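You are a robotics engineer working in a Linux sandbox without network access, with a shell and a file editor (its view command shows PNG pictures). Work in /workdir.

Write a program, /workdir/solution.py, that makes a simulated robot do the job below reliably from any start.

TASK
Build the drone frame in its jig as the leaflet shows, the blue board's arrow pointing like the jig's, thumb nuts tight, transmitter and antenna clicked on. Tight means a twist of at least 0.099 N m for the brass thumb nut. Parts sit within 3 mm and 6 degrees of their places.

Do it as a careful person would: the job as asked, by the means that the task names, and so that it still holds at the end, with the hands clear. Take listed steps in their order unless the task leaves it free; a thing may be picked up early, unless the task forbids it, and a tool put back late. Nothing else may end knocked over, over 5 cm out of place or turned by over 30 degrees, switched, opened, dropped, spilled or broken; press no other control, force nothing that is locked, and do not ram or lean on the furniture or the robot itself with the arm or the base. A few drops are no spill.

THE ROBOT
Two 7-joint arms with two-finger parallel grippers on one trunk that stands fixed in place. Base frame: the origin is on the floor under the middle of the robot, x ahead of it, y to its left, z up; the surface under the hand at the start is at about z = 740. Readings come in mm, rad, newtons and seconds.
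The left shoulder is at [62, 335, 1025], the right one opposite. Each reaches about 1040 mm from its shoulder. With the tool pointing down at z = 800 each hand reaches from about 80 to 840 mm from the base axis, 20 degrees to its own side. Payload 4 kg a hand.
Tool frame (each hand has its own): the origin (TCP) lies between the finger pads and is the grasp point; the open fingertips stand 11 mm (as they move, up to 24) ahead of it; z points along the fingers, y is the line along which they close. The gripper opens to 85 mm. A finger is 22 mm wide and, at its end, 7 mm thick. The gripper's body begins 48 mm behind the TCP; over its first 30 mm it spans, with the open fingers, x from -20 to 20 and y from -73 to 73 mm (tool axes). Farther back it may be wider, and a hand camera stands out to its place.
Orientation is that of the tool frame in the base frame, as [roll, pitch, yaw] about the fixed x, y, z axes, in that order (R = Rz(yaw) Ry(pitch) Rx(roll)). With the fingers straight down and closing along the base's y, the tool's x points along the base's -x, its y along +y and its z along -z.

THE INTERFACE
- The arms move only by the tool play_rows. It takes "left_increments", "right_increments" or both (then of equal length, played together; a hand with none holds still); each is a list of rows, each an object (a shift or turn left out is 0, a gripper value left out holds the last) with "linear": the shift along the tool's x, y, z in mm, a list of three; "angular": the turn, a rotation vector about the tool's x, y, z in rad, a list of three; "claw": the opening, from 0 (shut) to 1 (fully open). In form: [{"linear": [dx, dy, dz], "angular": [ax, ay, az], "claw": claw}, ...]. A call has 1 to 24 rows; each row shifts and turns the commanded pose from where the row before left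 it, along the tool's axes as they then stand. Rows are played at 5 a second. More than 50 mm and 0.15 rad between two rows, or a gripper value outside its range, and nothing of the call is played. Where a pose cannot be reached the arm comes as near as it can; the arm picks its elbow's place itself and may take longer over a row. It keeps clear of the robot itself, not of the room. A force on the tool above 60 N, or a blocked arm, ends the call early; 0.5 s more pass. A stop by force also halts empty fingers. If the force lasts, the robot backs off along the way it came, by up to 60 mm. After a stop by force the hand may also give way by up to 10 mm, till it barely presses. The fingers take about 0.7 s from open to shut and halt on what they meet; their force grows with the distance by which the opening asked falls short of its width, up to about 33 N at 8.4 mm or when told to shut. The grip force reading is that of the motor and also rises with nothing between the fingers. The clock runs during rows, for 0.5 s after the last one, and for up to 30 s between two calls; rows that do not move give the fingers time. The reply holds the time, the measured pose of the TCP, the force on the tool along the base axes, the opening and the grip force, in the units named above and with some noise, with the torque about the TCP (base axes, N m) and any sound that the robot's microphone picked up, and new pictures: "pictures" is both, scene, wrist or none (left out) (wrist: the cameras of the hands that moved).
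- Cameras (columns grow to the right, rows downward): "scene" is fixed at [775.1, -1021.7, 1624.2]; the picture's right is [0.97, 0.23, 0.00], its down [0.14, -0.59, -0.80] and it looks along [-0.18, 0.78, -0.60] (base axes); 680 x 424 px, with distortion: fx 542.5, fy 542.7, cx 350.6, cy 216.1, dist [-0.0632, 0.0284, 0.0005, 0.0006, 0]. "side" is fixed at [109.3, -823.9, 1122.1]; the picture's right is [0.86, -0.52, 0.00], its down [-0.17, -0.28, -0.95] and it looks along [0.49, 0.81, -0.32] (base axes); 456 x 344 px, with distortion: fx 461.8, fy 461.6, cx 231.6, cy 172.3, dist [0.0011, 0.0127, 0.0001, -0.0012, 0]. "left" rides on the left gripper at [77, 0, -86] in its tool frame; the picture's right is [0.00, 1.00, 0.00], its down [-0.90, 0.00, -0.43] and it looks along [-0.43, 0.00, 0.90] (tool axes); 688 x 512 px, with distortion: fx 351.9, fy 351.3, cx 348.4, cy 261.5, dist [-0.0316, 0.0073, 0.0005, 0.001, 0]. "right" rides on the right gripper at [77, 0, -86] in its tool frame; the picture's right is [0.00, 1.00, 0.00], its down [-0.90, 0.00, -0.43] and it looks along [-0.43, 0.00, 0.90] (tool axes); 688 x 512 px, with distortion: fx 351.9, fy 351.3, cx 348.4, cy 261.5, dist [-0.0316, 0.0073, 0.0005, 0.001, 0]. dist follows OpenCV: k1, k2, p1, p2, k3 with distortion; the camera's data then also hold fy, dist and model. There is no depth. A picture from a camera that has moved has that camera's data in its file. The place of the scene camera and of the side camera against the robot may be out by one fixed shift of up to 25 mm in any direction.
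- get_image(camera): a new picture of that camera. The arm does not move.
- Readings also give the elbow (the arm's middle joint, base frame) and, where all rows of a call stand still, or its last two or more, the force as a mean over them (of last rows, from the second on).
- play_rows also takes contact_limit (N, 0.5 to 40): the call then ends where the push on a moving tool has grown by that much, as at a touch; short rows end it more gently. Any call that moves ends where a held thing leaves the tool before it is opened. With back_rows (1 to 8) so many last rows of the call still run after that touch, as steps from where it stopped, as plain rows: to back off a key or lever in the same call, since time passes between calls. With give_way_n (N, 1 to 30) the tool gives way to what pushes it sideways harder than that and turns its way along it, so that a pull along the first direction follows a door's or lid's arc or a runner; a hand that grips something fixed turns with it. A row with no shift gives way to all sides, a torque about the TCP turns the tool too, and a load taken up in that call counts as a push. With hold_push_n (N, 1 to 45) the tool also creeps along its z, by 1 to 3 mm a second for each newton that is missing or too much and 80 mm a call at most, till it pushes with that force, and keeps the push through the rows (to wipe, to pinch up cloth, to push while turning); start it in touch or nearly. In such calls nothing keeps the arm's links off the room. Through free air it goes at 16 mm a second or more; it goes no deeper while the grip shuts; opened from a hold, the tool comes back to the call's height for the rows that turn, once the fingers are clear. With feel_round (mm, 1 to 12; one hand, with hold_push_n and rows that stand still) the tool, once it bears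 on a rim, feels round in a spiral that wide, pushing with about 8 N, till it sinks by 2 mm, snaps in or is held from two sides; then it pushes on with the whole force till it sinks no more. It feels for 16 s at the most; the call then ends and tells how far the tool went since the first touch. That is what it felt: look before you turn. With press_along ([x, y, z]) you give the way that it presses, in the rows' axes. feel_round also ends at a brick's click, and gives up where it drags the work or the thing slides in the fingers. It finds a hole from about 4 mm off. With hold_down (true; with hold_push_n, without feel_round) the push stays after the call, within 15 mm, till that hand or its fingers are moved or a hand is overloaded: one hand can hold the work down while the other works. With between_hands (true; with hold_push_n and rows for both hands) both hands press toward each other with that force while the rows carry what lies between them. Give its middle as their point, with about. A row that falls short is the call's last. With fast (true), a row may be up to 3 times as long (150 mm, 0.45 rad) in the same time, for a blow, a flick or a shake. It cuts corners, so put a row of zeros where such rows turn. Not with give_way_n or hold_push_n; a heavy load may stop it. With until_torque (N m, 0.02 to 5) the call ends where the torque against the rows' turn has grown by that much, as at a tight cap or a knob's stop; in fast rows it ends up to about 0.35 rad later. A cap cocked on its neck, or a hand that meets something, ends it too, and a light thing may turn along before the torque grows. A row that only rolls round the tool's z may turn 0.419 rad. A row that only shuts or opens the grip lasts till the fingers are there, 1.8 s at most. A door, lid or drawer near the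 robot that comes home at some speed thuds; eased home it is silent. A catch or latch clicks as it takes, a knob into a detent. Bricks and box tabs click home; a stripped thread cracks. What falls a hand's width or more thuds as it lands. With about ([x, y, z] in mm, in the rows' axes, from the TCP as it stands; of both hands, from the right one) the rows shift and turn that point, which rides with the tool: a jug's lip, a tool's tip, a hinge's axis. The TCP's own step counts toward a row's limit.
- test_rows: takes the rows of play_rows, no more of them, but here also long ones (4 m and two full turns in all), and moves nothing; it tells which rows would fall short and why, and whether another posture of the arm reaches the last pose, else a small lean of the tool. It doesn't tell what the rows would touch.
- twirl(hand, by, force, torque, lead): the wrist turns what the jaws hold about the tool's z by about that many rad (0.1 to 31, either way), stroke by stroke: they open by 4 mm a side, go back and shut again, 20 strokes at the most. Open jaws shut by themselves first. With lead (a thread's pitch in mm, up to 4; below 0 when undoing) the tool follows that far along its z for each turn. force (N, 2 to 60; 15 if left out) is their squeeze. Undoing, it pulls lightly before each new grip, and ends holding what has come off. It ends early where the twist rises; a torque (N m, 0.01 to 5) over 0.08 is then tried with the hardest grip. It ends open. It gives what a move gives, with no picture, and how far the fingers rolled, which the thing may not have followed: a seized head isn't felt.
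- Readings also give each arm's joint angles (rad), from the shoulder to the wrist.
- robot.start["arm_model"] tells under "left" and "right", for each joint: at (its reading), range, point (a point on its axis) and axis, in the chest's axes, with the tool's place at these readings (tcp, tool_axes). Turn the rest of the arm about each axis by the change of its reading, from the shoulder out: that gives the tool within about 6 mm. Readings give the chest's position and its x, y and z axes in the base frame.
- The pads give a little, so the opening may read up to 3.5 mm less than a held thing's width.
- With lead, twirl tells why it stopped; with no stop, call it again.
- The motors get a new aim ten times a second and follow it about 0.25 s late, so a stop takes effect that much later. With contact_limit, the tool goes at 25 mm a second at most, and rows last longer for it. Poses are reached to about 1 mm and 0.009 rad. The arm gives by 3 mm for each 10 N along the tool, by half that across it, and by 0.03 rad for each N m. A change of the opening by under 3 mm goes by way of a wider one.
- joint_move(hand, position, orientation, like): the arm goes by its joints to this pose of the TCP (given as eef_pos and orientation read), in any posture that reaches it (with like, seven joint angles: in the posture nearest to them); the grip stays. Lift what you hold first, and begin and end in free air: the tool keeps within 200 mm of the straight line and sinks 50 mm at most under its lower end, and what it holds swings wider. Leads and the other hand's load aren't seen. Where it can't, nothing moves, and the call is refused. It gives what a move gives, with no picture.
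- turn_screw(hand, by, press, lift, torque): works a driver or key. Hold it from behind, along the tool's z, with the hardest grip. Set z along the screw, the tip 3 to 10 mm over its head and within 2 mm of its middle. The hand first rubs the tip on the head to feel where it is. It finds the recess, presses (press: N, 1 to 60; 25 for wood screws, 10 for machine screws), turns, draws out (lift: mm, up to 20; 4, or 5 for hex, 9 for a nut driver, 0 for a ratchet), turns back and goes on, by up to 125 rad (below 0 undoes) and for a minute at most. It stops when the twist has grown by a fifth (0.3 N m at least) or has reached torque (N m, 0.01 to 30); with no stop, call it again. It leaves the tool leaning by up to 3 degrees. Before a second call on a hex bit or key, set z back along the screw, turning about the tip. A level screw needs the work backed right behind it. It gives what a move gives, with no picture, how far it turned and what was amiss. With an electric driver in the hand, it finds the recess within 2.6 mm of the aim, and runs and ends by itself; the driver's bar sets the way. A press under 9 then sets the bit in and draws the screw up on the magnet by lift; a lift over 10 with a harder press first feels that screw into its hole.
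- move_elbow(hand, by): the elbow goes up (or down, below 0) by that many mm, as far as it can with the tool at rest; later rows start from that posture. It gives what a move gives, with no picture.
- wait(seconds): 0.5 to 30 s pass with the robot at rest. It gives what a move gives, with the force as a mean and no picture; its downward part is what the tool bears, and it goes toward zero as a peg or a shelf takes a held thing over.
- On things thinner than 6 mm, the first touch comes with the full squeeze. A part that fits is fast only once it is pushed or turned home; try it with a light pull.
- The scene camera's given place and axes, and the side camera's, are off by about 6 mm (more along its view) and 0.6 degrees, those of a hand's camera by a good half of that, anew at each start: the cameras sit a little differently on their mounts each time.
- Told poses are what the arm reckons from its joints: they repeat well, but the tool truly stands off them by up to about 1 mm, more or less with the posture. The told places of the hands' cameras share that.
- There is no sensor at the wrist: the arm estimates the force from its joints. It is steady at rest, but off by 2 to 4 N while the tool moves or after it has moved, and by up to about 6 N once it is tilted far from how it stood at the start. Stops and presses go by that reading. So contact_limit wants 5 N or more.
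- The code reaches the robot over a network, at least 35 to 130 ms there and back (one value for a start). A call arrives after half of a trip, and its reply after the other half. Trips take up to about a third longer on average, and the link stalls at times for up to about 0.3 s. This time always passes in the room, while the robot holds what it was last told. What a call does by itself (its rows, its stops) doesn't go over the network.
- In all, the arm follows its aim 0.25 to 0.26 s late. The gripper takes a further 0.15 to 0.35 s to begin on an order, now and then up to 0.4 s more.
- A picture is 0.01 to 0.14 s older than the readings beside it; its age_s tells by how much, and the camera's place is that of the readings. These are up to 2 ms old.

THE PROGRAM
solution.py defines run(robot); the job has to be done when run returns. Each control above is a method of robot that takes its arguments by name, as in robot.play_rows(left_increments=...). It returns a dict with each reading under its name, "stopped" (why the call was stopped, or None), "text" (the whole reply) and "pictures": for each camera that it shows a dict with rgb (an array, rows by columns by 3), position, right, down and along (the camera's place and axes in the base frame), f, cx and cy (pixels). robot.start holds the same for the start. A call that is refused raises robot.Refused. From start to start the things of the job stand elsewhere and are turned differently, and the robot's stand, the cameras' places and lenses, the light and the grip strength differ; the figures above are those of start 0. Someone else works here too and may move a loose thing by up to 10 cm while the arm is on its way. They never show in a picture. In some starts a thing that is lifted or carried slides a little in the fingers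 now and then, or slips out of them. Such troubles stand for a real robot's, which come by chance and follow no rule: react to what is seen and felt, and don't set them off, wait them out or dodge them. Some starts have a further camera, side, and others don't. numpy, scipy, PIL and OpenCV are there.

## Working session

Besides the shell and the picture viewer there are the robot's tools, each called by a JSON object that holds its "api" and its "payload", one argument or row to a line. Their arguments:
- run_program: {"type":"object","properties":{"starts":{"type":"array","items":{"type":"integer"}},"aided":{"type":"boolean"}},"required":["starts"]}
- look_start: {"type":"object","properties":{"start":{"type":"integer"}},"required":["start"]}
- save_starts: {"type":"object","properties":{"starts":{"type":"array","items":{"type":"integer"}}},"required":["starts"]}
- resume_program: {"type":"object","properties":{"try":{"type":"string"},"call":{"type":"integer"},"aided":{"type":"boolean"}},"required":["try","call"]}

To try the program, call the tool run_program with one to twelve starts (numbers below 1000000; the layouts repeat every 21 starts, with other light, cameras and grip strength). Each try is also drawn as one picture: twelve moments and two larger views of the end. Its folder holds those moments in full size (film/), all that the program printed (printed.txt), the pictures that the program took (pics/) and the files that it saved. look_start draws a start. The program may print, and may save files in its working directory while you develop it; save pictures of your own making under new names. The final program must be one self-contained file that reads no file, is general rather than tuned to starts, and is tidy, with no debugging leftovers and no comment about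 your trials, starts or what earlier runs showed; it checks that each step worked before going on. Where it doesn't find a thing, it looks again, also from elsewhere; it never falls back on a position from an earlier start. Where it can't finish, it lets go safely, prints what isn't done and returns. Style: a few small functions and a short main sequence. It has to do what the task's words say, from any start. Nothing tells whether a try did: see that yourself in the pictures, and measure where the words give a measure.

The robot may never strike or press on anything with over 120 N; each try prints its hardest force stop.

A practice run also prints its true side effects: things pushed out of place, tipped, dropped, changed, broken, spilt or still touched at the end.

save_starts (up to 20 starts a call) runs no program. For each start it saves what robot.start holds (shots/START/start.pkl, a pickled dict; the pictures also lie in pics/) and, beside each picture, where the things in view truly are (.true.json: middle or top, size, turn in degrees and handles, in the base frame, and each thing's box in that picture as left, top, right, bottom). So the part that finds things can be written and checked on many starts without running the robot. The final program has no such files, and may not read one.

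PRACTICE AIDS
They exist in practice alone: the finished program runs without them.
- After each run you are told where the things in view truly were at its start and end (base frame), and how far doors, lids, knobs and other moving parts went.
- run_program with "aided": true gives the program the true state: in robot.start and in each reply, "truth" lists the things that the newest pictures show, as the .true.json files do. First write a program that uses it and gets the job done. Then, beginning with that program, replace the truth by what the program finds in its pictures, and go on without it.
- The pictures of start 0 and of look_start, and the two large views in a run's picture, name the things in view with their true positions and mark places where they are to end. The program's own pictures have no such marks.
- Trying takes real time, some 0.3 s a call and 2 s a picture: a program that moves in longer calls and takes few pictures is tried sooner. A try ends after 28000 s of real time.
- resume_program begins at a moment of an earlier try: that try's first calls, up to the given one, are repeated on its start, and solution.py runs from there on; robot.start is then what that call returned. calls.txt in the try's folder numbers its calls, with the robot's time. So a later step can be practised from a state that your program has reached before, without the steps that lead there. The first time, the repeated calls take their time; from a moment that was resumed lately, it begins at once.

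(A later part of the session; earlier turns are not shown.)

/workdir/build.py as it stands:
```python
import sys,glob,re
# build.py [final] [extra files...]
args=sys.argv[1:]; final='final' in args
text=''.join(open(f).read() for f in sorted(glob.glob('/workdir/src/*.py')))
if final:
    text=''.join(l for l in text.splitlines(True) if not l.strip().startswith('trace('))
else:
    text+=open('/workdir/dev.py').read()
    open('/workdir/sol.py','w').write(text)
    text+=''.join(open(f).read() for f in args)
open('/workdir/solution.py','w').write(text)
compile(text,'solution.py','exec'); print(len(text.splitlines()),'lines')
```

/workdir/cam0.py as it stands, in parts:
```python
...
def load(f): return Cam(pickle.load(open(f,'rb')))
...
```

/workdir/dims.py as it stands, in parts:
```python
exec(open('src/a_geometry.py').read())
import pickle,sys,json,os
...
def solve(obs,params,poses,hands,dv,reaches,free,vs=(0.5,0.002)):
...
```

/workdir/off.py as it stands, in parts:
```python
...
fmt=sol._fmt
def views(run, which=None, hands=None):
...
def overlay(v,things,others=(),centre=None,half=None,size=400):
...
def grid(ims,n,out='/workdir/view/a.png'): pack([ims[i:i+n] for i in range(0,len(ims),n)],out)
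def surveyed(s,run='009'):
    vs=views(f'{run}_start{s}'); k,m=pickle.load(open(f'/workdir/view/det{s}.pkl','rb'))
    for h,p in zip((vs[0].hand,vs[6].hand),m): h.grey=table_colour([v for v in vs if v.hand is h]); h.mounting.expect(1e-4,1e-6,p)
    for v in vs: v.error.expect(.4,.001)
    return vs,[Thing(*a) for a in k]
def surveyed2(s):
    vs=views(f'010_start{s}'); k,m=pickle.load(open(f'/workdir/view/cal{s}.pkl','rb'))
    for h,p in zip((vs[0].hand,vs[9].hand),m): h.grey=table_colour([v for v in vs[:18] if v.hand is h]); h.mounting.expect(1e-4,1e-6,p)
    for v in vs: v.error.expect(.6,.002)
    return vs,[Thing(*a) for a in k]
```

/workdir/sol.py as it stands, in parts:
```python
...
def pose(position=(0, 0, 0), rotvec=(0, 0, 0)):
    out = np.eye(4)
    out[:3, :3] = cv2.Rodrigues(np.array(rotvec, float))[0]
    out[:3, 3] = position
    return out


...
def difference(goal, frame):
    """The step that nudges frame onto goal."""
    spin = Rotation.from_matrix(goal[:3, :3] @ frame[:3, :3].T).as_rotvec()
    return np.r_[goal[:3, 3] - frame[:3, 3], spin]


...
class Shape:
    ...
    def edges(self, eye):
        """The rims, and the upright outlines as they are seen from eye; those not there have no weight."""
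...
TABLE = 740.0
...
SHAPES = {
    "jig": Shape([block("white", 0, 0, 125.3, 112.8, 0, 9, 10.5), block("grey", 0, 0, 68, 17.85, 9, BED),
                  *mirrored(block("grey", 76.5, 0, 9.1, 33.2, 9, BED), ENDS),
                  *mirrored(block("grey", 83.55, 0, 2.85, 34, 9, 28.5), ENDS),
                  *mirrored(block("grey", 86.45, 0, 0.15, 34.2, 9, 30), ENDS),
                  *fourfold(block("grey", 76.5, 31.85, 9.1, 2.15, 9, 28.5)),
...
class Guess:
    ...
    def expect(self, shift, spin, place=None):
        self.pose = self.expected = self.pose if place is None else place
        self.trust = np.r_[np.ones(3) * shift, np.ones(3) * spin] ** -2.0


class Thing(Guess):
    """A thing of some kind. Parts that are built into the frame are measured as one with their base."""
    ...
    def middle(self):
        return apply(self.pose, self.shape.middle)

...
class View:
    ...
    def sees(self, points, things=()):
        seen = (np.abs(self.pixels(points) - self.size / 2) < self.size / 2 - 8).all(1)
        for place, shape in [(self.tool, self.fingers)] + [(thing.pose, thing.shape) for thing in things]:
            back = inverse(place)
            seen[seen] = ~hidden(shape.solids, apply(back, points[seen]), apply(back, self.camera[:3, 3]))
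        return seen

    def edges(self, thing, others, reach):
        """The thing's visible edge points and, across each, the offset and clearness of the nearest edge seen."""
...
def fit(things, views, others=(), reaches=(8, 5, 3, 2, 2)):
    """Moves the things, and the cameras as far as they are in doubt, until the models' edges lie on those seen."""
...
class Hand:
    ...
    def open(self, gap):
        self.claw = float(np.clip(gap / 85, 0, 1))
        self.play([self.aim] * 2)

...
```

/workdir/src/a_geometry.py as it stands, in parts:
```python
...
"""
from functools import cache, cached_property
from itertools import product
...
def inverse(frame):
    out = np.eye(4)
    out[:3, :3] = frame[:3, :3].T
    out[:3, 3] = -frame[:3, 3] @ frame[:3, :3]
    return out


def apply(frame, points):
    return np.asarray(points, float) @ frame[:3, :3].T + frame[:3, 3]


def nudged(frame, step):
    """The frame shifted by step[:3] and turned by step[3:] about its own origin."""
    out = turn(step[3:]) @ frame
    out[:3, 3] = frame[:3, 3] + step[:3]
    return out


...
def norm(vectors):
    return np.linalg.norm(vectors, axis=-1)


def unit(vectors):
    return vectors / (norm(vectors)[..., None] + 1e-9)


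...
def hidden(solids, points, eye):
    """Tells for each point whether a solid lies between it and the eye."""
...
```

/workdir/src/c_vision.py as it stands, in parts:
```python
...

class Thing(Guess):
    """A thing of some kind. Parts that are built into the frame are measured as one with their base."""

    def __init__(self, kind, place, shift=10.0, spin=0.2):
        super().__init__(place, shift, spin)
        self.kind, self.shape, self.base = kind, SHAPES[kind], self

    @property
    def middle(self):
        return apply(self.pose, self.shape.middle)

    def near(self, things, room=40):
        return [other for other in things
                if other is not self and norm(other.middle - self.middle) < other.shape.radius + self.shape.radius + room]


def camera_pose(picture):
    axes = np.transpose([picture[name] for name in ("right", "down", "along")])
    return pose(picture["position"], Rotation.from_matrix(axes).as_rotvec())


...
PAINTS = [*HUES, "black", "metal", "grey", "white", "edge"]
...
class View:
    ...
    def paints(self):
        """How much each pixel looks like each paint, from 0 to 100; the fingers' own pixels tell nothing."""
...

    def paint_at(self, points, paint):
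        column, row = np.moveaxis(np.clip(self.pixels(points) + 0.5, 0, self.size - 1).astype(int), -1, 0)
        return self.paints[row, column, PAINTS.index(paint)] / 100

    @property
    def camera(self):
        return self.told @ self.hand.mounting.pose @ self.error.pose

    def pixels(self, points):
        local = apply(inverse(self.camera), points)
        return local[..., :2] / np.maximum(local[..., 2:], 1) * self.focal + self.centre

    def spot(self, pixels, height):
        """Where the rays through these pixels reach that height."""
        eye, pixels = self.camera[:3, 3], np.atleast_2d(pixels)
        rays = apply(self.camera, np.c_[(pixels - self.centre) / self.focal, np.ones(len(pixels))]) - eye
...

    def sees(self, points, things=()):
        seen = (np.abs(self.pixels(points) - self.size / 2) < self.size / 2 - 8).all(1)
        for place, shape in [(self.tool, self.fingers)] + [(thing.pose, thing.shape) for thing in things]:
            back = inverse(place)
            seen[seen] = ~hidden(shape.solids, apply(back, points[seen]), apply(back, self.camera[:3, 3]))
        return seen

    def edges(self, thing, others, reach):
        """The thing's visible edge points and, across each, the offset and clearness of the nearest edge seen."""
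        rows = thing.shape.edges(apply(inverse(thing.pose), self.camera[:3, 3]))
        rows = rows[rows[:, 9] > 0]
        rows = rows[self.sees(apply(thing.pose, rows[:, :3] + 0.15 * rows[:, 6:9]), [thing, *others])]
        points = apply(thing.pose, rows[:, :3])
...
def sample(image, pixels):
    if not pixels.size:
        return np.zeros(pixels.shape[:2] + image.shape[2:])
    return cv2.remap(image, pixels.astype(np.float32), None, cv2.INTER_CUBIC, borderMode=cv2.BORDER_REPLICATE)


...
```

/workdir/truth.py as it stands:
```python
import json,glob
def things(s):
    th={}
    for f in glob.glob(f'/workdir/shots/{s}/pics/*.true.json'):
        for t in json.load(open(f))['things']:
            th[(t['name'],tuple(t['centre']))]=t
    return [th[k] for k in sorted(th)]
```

View /workdir/view/a.png

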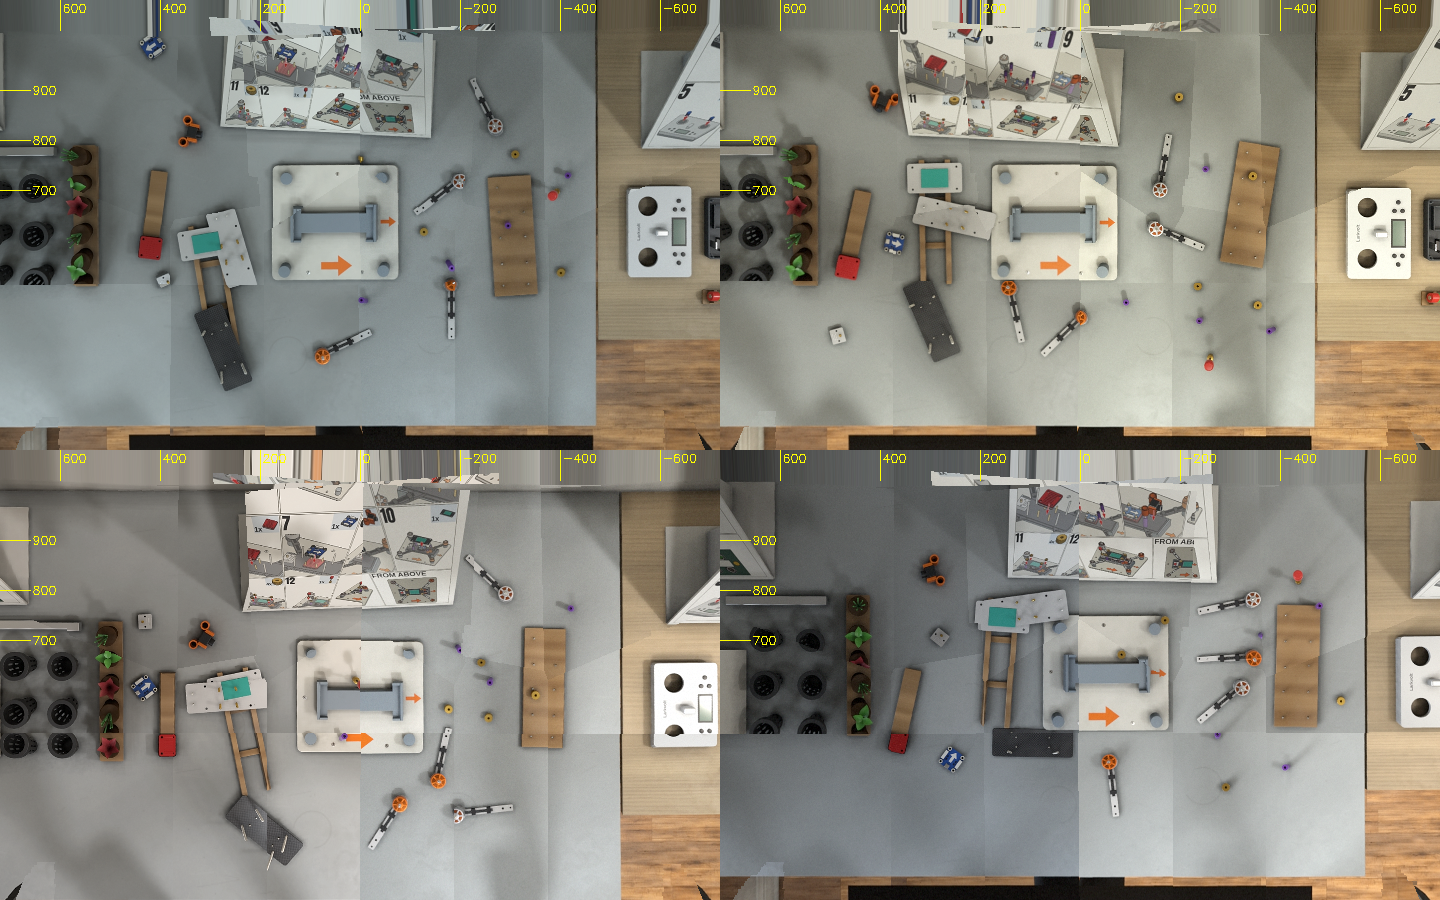

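```bash
cd /workdir && export OMP_NUM_THREADS=1 OPENBLAS_NUM_THREADS=1 && cat > t_cal.py <<'E'
from off import *
for s in (115,116,118,120,121,123,124,126):
    vs=views(f'010_start{s}')
    line=[l for l in open(f'runs/010_start{s}/log.txt') if ' jig <' in l][-1]; x,y=map(float,line.split('[')[1].split()[:2])
    out=[];ms=[]; t0=time.time()
    for cal,sv in ((vs[18:21],vs[:9]),(vs[21:24],vs[9:18])):
        h=cal[0].hand; jig=Thing('jig',pose((x,y,TABLE),-Z*np.pi/2),(10,10,.5),(.002,.002,.1))
        h.mounting.expect((3,3,6),0.006)
        cal=cal+[v for v in sv if v.sees(jig.middle[None])[0]]
        for v in cal: v.error.expect(.4,.001)
        fit([jig],cal,(),(20,20,14,14,10,8,5,3,2,2))
        h.mounting.expect(1e-4,1e-6); ms.append(h.mounting.pose)
        res=[np.median(abs(v.edges(jig,(),2)[3])) for v in cal]
        out.append(f"{fmt(jig.pose)} {fmt(difference(h.mounting.pose,pose()))} {fmt(np.mean(res))} {len(cal)}")
    print(s,*out,round(time.time()-t0))
    pickle.dump(([('jig',jig.pose)],ms),open(f'view/cal{s}.pkl','wb'))
E
python t_cal.py; python - <<'E'
import pickle
d=pickle.load(open('/workdir/shots/4/start.pkl','rb'))
print(d['arm_model']['left']); print([k for k in d])
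from truth import things
for t in things(4): print(t)
E
```

```text
115 [638.02 49.93 740.04 y-89.9 t-0.1,-0.1] (-3.81 0.47 5.16 -0.05 -0.28 0.42) 0.18 6 [638.74 49.41 739.92 y-89.9 t-0.0,-0.1] (-0.43 2.91 -7.74 0.13 0.01 0.02) 0.19 4 1
116 [638.34 50.02 739.95 y-90.0 t-0.1,0.1] (2.06 -1.33 3.57 -0.06 -0.09 0.09) 0.22 6 [636.82 50.46 740.02 y-90.0 t-0.0,0.1] (-0.28 0.47 4.18 -0.49 -0.09 0.10) 0.20 4 1
118 [639.20 50.99 739.93 y-90.0 t0.1,-0.0] (0.53 -0.55 -2.10 0.27 0.04 0.18) 0.22 6 [637.30 50.76 739.99 y-90.1 t0.0,-0.0] (-2.73 -0.84 -3.08 0.02 0.13 0.01) 0.17 4 1
120 [638.77 49.40 739.92 y-90.0 t0.0,-0.1] (-2.33 2.11 -1.78 -0.32 -0.17 -0.26) 0.20 6 [638.59 51.54 739.95 y-89.9 t0.0,-0.1] (4.71 1.91 -3.89 0.05 -0.06 0.09) 0.28 4 1
121 [589.30 0.54 739.77 y-89.9 t-0.0,-0.1] (1.03 1.29 0.21 -0.17 0.12 -0.07) 0.17 6 [586.63 0.92 739.65 y-89.9 t-0.0,-0.0] (0.53 1.63 -3.63 -0.15 -0.06 0.38) 0.20 6 1
123 [638.72 -50.28 740.00 y-89.9 t0.1,0.0] (-5.70 2.09 4.09 -0.03 0.07 -0.10) 0.20 4 [637.51 -48.25 739.66 y-90.0 t0.1,0.0] (-0.23 -0.33 -0.68 -0.03 -0.12 0.28) 0.19 6 1
124 [638.46 1.01 739.98 y-89.9 t0.1,0.0] (1.92 -1.59 3.93 -0.06 -0.01 0.25) 0.21 6 [637.97 0.61 739.79 y-90.0 t0.0,-0.0] (1.94 -4.54 -1.76 0.05 -0.02 0.26) 0.26 7 1
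126 [587.83 98.64 739.98 y-90.1 t-0.0,-0.0] (-1.56 1.69 -0.40 0.03 0.14 0.02) 0.20 5 [588.42 100.91 739.95 y-89.9 t-0.1,-0.0] (-1.20 3.73 -0.76 -0.04 -0.08 0.06) 0.23 4 1
{'at': [0.19862, 0.34872, -0.44715, 1.39173, 0.14957, 1.43466, 2.49844], 'range': [[-3.05433, 3.05433], [-2.19911, 2.19911], [-3.05433, 3.05433], [0.03491, 2.53073], [-3.05433, 3.05433], [-2.04204, 2.04204], [-3.05433, 3.05433]], 'point': [[60.0, 330.0, -128.4], [61.1, 335.3, 0.0], [132.8, 327.3, 197.7], [199.6, 308.0, 396.4], [361.2, 179.1, 369.0], [445.1, 116.1, 354.6], [445.0, 116.0, 187.2]], 'axis': [[0.0, 0.0, -1.0], [0.1974, 0.9803, 0.0], [0.335, -0.0674, 0.9398], [0.5763, 0.8037, -0.1477], [0.7931, -0.5937, -0.1358], [0.5992, 0.8006, -0.0001], [-0.0002, 0.0, -1.0]], 'slides': [False, False, False, False, False, False, False], 'tcp': [445.0, 116.0, 45.1], 'tool_axes': [[-1.0, -0.0006, 0.0002], [-0.0006, 1.0, 0.0], [-0.0002, 0.0, -1.0]]}
['stopped', 'text', 'time', 'left_eef_pos', 'left_orientation', 'left_wrist_force', 'left_wrist_torque', 'left_finger_gap', 'left_grip_force', 'left_joint angles', 'left_elbow', 'right_eef_pos', 'right_orientation', 'right_wrist_force', 'right_wrist_torque', 'right_finger_gap', 'right_grip_force', 'right_joint angles', 'right_elbow', 'chest position', 'chest axes', 'pictures', 'arm_model']
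{'name': 'blue flight controller', 'centre': [863.0, 284.0, 744.0], 'size': [39.0, 39.0, 8.0], 'yaw': -62.0, 'tilt': 0, 'foot_top_z': [740.0, 748.0], 'box': [433, 411, 463, 434]}
{'name': 'bottom plate', 'centre': [398.0, 44.0, 765.0], 'size': [160.0, 58.0, 50.0], 'yaw': 76.0, 'tilt': 0, 'foot_top_z': [740.0, 790.0], 'box': [207, 78, 358, 167]}
{'name': 'brass thumb nut', 'centre': [741.0, -202.0, 745.0], 'size': [16.0, 16.0, 11.0], 'yaw': 7.0, 'tilt': 0, 'foot_top_z': [740.0, 751.0], 'box': [132, 361, 144, 373]}
{'name': 'brass thumb nut', 'centre': [810.0, -410.0, 745.0], 'size': [16.0, 16.0, 11.0], 'yaw': -19.0, 'tilt': 0, 'foot_top_z': [740.0, 751.0], 'box': [18, 393, 31, 404]}
{'name': 'middle plate', 'centre': [511.0, 206.0, 763.0], 'size': [158.0, 56.0, 22.0], 'yaw': 100.0, 'tilt': 0, 'foot_top_z': [752.0, 774.0], 'box': [354, 192, 489, 256]}
{'name': 'orange camera', 'centre': [750.0, 227.0, 750.0], 'size': [42.0, 59.0, 20.0], 'yaw': 11.0, 'tilt': 0, 'foot_top_z': [740.0, 760.0], 'box': [400, 357, 441, 387]}
{'name': 'orange motor arm', 'centre': [460.0, -238.0, 757.0], 'size': [123.0, 30.0, 35.0], 'yaw': 27.0, 'tilt': 0, 'foot_top_z': [740.0, 775.0], 'box': [5, 132, 93, 232]}
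{'name': 'orange motor arm', 'centre': [556.0, -523.0, 757.0], 'size': [123.0, 30.0, 35.0], 'yaw': -153.0, 'tilt': 0, 'foot_top_z': [740.0, 775.0]}
{'name': 'purple spacer', 'centre': [321.0, -441.0, 755.0], 'size': [11.0, 11.0, 30.0], 'yaw': 142.0, 'tilt': 0, 'foot_top_z': [740.0, 770.0]}
{'name': 'purple spacer', 'centre': [372.0, -398.0, 755.0], 'size': [11.0, 11.0, 30.0], 'yaw': 4.0, 'tilt': 0, 'foot_top_z': [740.0, 770.0]}
{'name': 'purple spacer', 'centre': [499.0, -319.0, 755.0], 'size': [11.0, 11.0, 30.0], 'yaw': -102.0, 'tilt': 0, 'foot_top_z': [740.0, 770.0], 'box': [-10, 209, 6, 223]}
{'name': 'purple spacer', 'centre': [528.0, -325.0, 755.0], 'size': [11.0, 11.0, 30.0], 'yaw': 158.0, 'tilt': 0, 'foot_top_z': [740.0, 770.0], 'box': [-10, 232, 10, 248]}
{'name': 'red speed controller', 'centre': [581.0, 376.0, 754.0], 'size': [42.0, 42.0, 7.0], 'yaw': -85.0, 'tilt': 0, 'foot_top_z': [750.0, 757.0], 'box': [529, 260, 568, 293]}
{'name': 'silver motor arm', 'centre': [590.0, -266.0, 757.0], 'size': [123.0, 30.0, 35.0], 'yaw': 75.0, 'tilt': 0, 'foot_top_z': [740.0, 775.0], 'box': [16, 263, 113, 303]}
{'name': 'silver motor arm', 'centre': [665.0, -290.0, 757.0], 'size': [123.0, 30.0, 35.0], 'yaw': -95.0, 'tilt': 0, 'foot_top_z': [740.0, 775.0], 'box': [15, 312, 111, 338]}
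{'name': 'top plate', 'centre': [672.0, 200.0, 754.0], 'size': [104.0, 56.0, 4.0], 'yaw': -91.0, 'tilt': 0, 'foot_top_z': [752.0, 756.0], 'box': [370, 316, 447, 350]}
```

```bash
cd /workdir && head -30 runs/008_start6/calls.txt | cut -c1-200; ls runs/008_start6 | head; cat runs/008_start6/printed.txt | head -20 | cut -c1-300; grep -n "\. r" runs/010_start117/log.txt | tail -8 | cut -c1-330
```

```text
1 3.3 s joint_move
2 14.4 s joint_move
3 15.9 s play_rows
4 16.6 s play_rows
5 17.4 s play_rows
6 18.1 s play_rows
7 18.9 s play_rows
8 19.7 s play_rows
9 20.4 s play_rows
10 21.2 s play_rows
11 21.9 s play_rows
12 23.8 s play_rows
13 24.5 s play_rows
14 25.3 s play_rows
15 26.1 s play_rows
16 26.8 s play_rows
17 27.6 s play_rows
18 28.3 s play_rows
19 29.1 s play_rows
20 29.8 s play_rows
21 31.6 s play_rows
22 32.3 s play_rows
23 33.0 s play_rows
24 33.8 s play_rows
25 34.6 s play_rows
26 35.3 s play_rows
27 36.0 s play_rows
28 36.8 s play_rows
29 37.5 s play_rows
30 38.5 s play_rows
calls.txt
film
film.png
gpose0.2.pkl
gpose0.7.pkl
gpose1.pkl
gposeside.pkl
grip0.2.pkl
grip0.7.pkl
grip1.pkl
STOP stopped in row 21 (left hand): the force on the tool changed by as much as was asked; the commanded pose now lies on the row's line, as far along as the tool got
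STOP stopped in row 6 (left hand): the force on the tool changed by as much as was asked; the commanded pose now lies on the row's line, as far along as the tool got
STOP stopped in row 23 (left hand): the force on the tool changed by as much as was asked; the commanded pose now lies on the row's line, as far along as the tool got
STOP stopped in row 14 (left hand): the force on the tool changed by as much as was asked; the commanded pose now lies on the row's line, as far along as the tool got
STOP stopped in row 4 (left hand): the force on the tool changed by as much as was asked; the commanded pose now lies on the row's line, as far along as the tool got
STOP stopped in row 17 (left hand): the force on the tool changed by as much as was asked; the commanded pose now lies on the row's line, as far along as the tool got
STOP stopped in row 12 (left hand): the force on the tool changed by as much as was asked; the commanded pose now lies on the row's line, as far along as the tool got
<frozen runpy>:88: UserWarning: Gimbal lock detected. Setting third angle to zero since it is not possible to uniquely determine all angles.
50:   60.1    . r 1  [610.90 -97.90 983.00 y-0.6 l0.3,-0.1] e(0.48 -0.79 0.02 0.19 -0.02 -0.34) g85.1 F[-0.9, -0.9, 1.5] q7 -0.942  
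52:   61.9    . r 5  [387.90 -96.30 982.80 y0.1 l0.1,-0.3] e(-1.40 -0.80 0.11 0.09 -0.29 0.11) g85.1 F[0.4, 0.6, -0.2] q7 -1.51  
53:   62.7    . r 1  [388.10 -96.00 982.90 y0.1 l-0.3,-0.0] e(-0.22 0.06 0.13 -0.36 0.11 0.07) g85.1 F[-2.1, 1.2, 0.2] q7 -1.504  
55:   64.7    . r 5  [389.90 -280.20 983.70 y0.1 l-0.2,-0.0] e(0.60 0.30 1.01 -0.21 -0.00 0.11) g85.1 F[-0.9, 1.3, 0.8] q7 -1.26  
56:   65.5    . r 1  [390.00 -280.10 983.70 y0.1 l-0.3,0.1] e(0.28 0.19 0.30 -0.24 0.11 0.07) g85.1 F[-1.6, 0.4, 0.5] q7 -1.26  
58:   68.1    . r 5  [381.20 -489.80 980.40 y0.1 l-0.2,0.1] e(1.20 1.45 0.40 -0.21 0.11 0.11) g85.1 F[-1.8, -1.5, -0.9] q7 -0.67  
90:  104.8    . r 24  [531.90 -163.90 932.20 y-162.2 l0.1,0.1] e(-0.72 -1.09 -0.72 0.07 0.12 0.17) g85.1 F[-0.7, -0.9, -0.6] q7 2.234  
91:  107.1    . r 9  [567.70 -82.90 919.30 y-113.8 l-0.0,-0.1] e(-21.84 -42.87 4.15 -0.02 -0.09 -25.57) g85.1 F[-1.9, -0.4, 0.7] q7 3.063  {'right hand out of reach, approached as far as the arm can': 'row 7 (row 7: joint 1, 7 at its end (1 is at the shoulder); short by 15.0 mm and 0.14 rad)'}
```

```bash
cd /workdir && export OMP_NUM_THREADS=1 OPENBLAS_NUM_THREADS=1 && python -m cProfile -s cumtime t_det.py 121 2>&1 | head -50 | cut -c1-200
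```

```text
121 leaflet [767.0, 26.0] 2s; spa 73 73 68 61|0; top 55|0; red 89|9; blu 67|0; ant 38|8; nut 76 72 65 53|23; cam 62|10; ora 64 53|11; sil 53 45|53; mid 58|4; tra 61|9; bot 60|14 78s
         21478674 function calls (21463949 primitive calls) in 80.201 seconds

   Ordered by: cumulative time

   ncalls  tottime  percall  cumtime  percall filename:lineno(function)
    382/1    0.006    0.000   80.202   80.202 {built-in method builtins.exec}
        1    0.002    0.002   80.202   80.202 t_det.py:1(<module>)
       12    0.019    0.002   76.640    6.387 sol.py:576(detect)
     1407    0.217    0.000   34.189    0.024 sol.py:558(likeness)
      310    0.018    0.000   29.663    0.096 sol.py:569(oriented)
     8307    0.009    0.000   29.563    0.004 {built-in method builtins.max}
     1252    0.005    0.000   29.513    0.024 sol.py:573(<lambda>)
    30202    1.568    0.000   25.070    0.001 sol.py:407(sees)
     7561    2.456    0.000   22.935    0.003 sol.py:414(edges)
      168    0.425    0.003   22.817    0.136 sol.py:537(search)
     2284    1.863    0.001   22.421    0.010 sol.py:514(resemblance)
    46909    4.631    0.000   20.992    0.000 sol.py:389(paint_at)
    98061    7.351    0.000   20.392    0.000 sol.py:142(hidden)
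     1407    0.069    0.000   13.854    0.010 sol.py:475(agreement)
    92233    7.366    0.000   13.607    0.000 sol.py:397(pixels)
      155    0.367    0.002   13.084    0.084 sol.py:448(fit)
  1046369    8.209    0.000    8.471    0.000 sol.py:41(apply)
    22635    0.635    0.000    5.983    0.000 sol.py:332(near)
     7561    0.221    0.000    5.790    0.001 {built-in method builtins.sum}
    30244    1.097    0.000    5.570    0.000 sol.py:425(<genexpr>)
      288    0.405    0.001    5.309    0.018 sol.py:497(seeds)
   239057    3.606    0.000    4.906    0.000 _index_tricks_impl.py:344(__getitem__)
   416622    0.486    0.000    4.851    0.000 sol.py:58(norm)
   882549    4.608    0.000    4.608    0.000 sol.py:149(<genexpr>)
    22683    0.070    0.000    4.473    0.000 sol.py:442(sample)
    22170    4.419    0.000    4.419    0.000 {remap}
   416622    1.874    0.000    4.304    0.000 _linalg.py:2623(norm)
   276226    0.317    0.000    4.246    0.000 fromnumeric.py:51(_wrapfunc)
   162310    0.373    0.000    3.483    0.000 fromnumeric.py:2241(clip)
       37    0.001    0.000    3.293    0.089 functools.py:1009(__get__)
   738009    3.260    0.000    3.260    0.000 {method 'reduce' of 'numpy.ufunc' objects}
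       24    0.152    0.006    3.137    0.131 sol.py:376(paints)
   160740    0.132    0.000    2.873    0.000 {method 'clip' of 'numpy.ndarray' objects}
   162310    2.749    0.000    2.749    0.000 _methods.py:98(_clip)
   196971    2.572    0.000    2.572    0.000 sol.py:128(plan_distance)
   717219    0.316    0.000    2.570    0.000 sol.py:328(middle)
       56    0.005    0.000    2.450    0.044 __init__.py:1(<module>)
       24    1.166    0.049    2.447    0.102 sol.py:347(paint_maps)
     7561    0.719    0.000    2.316    0.000 sol.py:219(edges)
   201722    1.242    0.000    2.182    0.000 sol.py:34(inverse)
        1    0.153    0.153    1.581    1.581 sol.py:609(find_leaflet)
    67177    0.395    0.000    1.333    0.000 numeric.py:1482(moveaxis)
    475/2    0.005    0.000    1.139    0.570 <frozen importlib._bootstrap>:1349(_find_and_load)
    474/2    0.003    0.000    1.139    0.570 <frozen importlib._bootstrap>:1304(_find_and_load_unlocked)
```

```bash
cd /workdir && python - <<'E'
import re
def sub(f,a,b,n=1):
    s=open(f).read(); assert s.count(a)>=1,(f,a); open(f,'w').write(s.replace(a,b) if n==0 else s.replace(a,b,n))
open('ed.py','w').write('''
def sub(f,a,b):
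    f='/workdir/'+f; s=open(f).read(); assert s.count(a)==1,(f,s.count(a),a); open(f,'w').write(s.replace(a,b))
def redef(f,name,text):
    """replace the def/class `name` (top level or method, by the indentation of text) with text"""
    import ast
    f='/workdir/'+f; s=open(f).read(); L=s.split('\\n')
    nodes=[n for n in ast.walk(ast.parse(s)) if isinstance(n,(ast.FunctionDef,ast.ClassDef)) and n.name==name]
    assert len(nodes)==1,(name,len(nodes)); n=nodes[0]; a=min([n.lineno]+[d.lineno for d in n.decorator_list])-1
    if text.strip(): L[a:n.end_lineno]=text.strip('\\n').split('\\n')
    else: L[a-(2 if n.col_offset==0 else 1):n.end_lineno]=[]
    open(f,'w').write('\\n'.join(L))
''')
from ed import *
V='src/c_vision.py'
redef(V,'Thing','''
class Thing(Guess):
    """A thing of some kind. Once it is built in, its seat is its pose in the jig."""

    def __init__(self, kind, place, shift=10.0, spin=0.2):
        super().__init__(place, shift, spin)
        self.kind, self.shape, self.seat, self.tried = kind, SHAPES[kind], None, []

    @property
    def middle(self):
        return apply(self.pose, self.shape.middle)

    @property
    def skin(self):
        return apply(self.pose, self.shape.skin)

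    def near(self, things, room=40):
        middle, room = self.middle, room + self.shape.radius
        return [other for other in things if other is not self and norm(other.middle - middle) < other.shape.radius + room]
''')
redef(V,'fit','''
def fit(body, views, others=(), reaches=(8, 5, 3, 2, 2)):
    """Moves a body of things as one, and the cameras as far as they are in doubt, until its edges lie on those seen."""
    guesses = [body[0], *(view.error for view in views), *dict.fromkeys(view.hand.mounting for view in views)]
    slots = dict(zip(guesses, np.arange(6 * len(guesses)).reshape(-1, 6)))
    neighbours = {thing: thing.near(others) for thing in body}
    for reach in reaches:
        trust = np.concatenate([guess.trust for guess in guesses])
        normal, pull = np.diag(trust), trust * np.concatenate([difference(g.expected, g.pose) for g in guesses])
        for view, thing in product(views, body):
            points, across, weight, offset, clearness = view.edges(thing, neighbours[thing], reach)
            levers, camera = view.levers(points, across), view.camera
            by_camera = -np.c_[levers @ camera[:3, :3], np.cross(points - camera[:3, 3], levers) @ camera[:3, :3]]
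            rows = np.c_[levers, np.cross(points - body[0].pose[:3, 3], levers), by_camera, by_camera]
            weight = weight * clearness / (1 + (4 * offset / reach) ** 2)
            index = np.r_[slots[body[0]], slots[view.error], slots[view.hand.mounting]]
            normal[np.ix_(index, index)] += rows.T @ (rows * weight[:, None])
            pull[index] += rows.T @ (weight * offset)
        step, back = np.linalg.solve(normal, pull), inverse(body[0].pose)
        for guess in guesses:
            guess.pose = nudged(guess.pose, step[slots[guess]])
        for thing in body[1:]:
            thing.pose = body[0].pose @ back @ thing.pose
''')
redef(V,'paint_at','''
    def paint_at(self, points, paint):
        pixels = (self.pixels(points) + 0.5).astype(int)
        index = np.ravel_multi_index((pixels[..., 1], pixels[..., 0]), self.size[::-1], "clip")
        return self.paints.take(index * len(PAINTS) + PAINTS.index(paint)) / 100
''')
redef(V,'pixels','''
    def pixels(self, points):
        camera = self.camera
        local = camera[:3, :3].T @ (points.reshape(-1, 3).T - camera[:3, 3:])
        pixels = local[:2] / np.maximum(local[2], 1) * self.focal[:, None] + self.centre[:, None]
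        return pixels.T.reshape(*points.shape[:-1], 2)
''')
redef(V,'sees','''
    def sees(self, points, things=()):
        eye = self.camera[:3, 3]
        seen, rays = (np.abs(self.pixels(points) - self.size / 2) < self.size / 2 - 8).all(1), unit(points - eye)
        for place, shape in [(self.tool, self.fingers)] + [(thing.pose, thing.shape) for thing in things]:
            middle = apply(place, shape.middle) - eye
            near = seen & ((rays @ middle) ** 2 > middle @ middle - shape.radius ** 2)
            if near.any():
                back = inverse(place)
                seen[near] = ~hidden(shape.solids, apply(back, points[near]), apply(back, eye))
        return seen
''')
sub(V,"cv2.remap(image, pixels.astype(np.float32), None, cv2.INTER_CUBIC,","cv2.remap(image, pixels.astype(np.float32, order=\"C\"), None, cv2.INTER_CUBIC,")
sub('src/a_geometry.py',"    return np.linalg.norm(vectors, axis=-1)","    return np.sqrt(np.square(vectors).sum(-1))")
sub('src/a_geometry.py',"from functools import","from collections import namedtuple\nfrom functools import")
E
export OMP_NUM_THREADS=1 OPENBLAS_NUM_THREADS=1; python build.py && python -m cProfile -s tottime t_det.py 121 2>&1 | head -22 | cut -c1-200
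cat > t_nut.py <<'E'
from off import *
vs,k=surveyed2(124)
from truth import things
print([t for t in things(19) if 'nut' in t['name']])
c=[np.array(t['centre']) for t in things(19) if 'nut' in t['name'] and t['tilt']>40][0]
ims=[overlay(v,[],centre=c,half=16,size=256) for v in vs if v.sees(c[None])[0]]
import json
vs,k=surveyed(112); print([t for t in things(7) if 'nut' in t['name']])
c=[np.array(t['centre']) for t in things(7) if 'nut' in t['name'] and t['tilt']>40][0]
ims+=[overlay(v,[],centre=c,half=30,size=256) for v in vs if v.sees(c[None])[0]]
grid(ims,5)
E
python t_nut.py
```

```text
785 lines
121 leaflet [767.0, 26.0] 1s; spa 73 73 68 61|0; top 55|0; red 89|9; blu 67|0; ant 39|8; nut 76 72 65 53|22; cam 61|12; ora 63 53|9; sil 53 45|50; mid 57|6; tra 63|10; bot 63|16 66s
         14264982 function calls (14250252 primitive calls) in 67.380 seconds

   Ordered by: internal time

   ncalls  tottime  percall  cumtime  percall filename:lineno(function)
    63559    6.311    0.000   17.373    0.000 sol.py:143(hidden)
    91953    5.742    0.000    6.252    0.000 sol.py:403(pixels)
    22062    5.293    0.000    5.293    0.000 {remap}
   572031    4.149    0.000    4.149    0.000 sol.py:150(<genexpr>)
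   790919    3.659    0.000    3.659    0.000 {method 'reduce' of 'numpy.ufunc' objects}
    46998    3.302    0.000   10.751    0.000 sol.py:394(paint_at)
   169796    3.229    0.000    4.363    0.000 _index_tricks_impl.py:344(__getitem__)
   642402    3.061    0.000    3.259    0.000 sol.py:42(apply)
    29949    2.451    0.000   23.383    0.001 sol.py:415(sees)
     2318    2.183    0.001   13.061    0.006 sol.py:523(resemblance)
   127971    2.108    0.000    2.108    0.000 sol.py:129(plan_distance)
     7503    2.080    0.000   23.595    0.003 sol.py:426(edges)
    47002    1.535    0.000    1.535    0.000 {method 'take' of 'numpy.ndarray' objects}
       24    1.195    0.050    2.469    0.103 sol.py:352(paint_maps)
   442599    1.185    0.000    3.897    0.000 sol.py:59(norm)
     7503    0.857    0.000    2.566    0.000 sol.py:220(edges)
[{'name': 'brass thumb nut', 'centre': [556.0, -137.0, 747.0], 'size': [16.0, 16.0, 11.0], 'yaw': 179.0, 'tilt': 90, 'foot_top_z': [737.0, 758.0], 'box': [134, 258, 149, 271]}, {'name': 'brass thumb nut', 'centre': [701.0, 56.0, 754.0], 'size': [16.0, 16.0, 11.0], 'yaw': 70.0, 'tilt': 0, 'foot_top_z': [749.0, 760.0], 'box': [298, 355, 310, 367]}]
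[{'name': 'brass thumb nut', 'centre': [488.0, -340.0, 745.0], 'size': [16.0, 16.0, 11.0], 'yaw': 120.0, 'tilt': 0, 'foot_top_z': [740.0, 751.0]}, {'name': 'brass thumb nut', 'centre': [733.0, -215.0, 747.0], 'size': [16.0, 16.0, 11.0], 'yaw': 43.0, 'tilt': 52, 'foot_top_z': [736.0, 759.0], 'box': [-10, 377, -6, 387]}]
```

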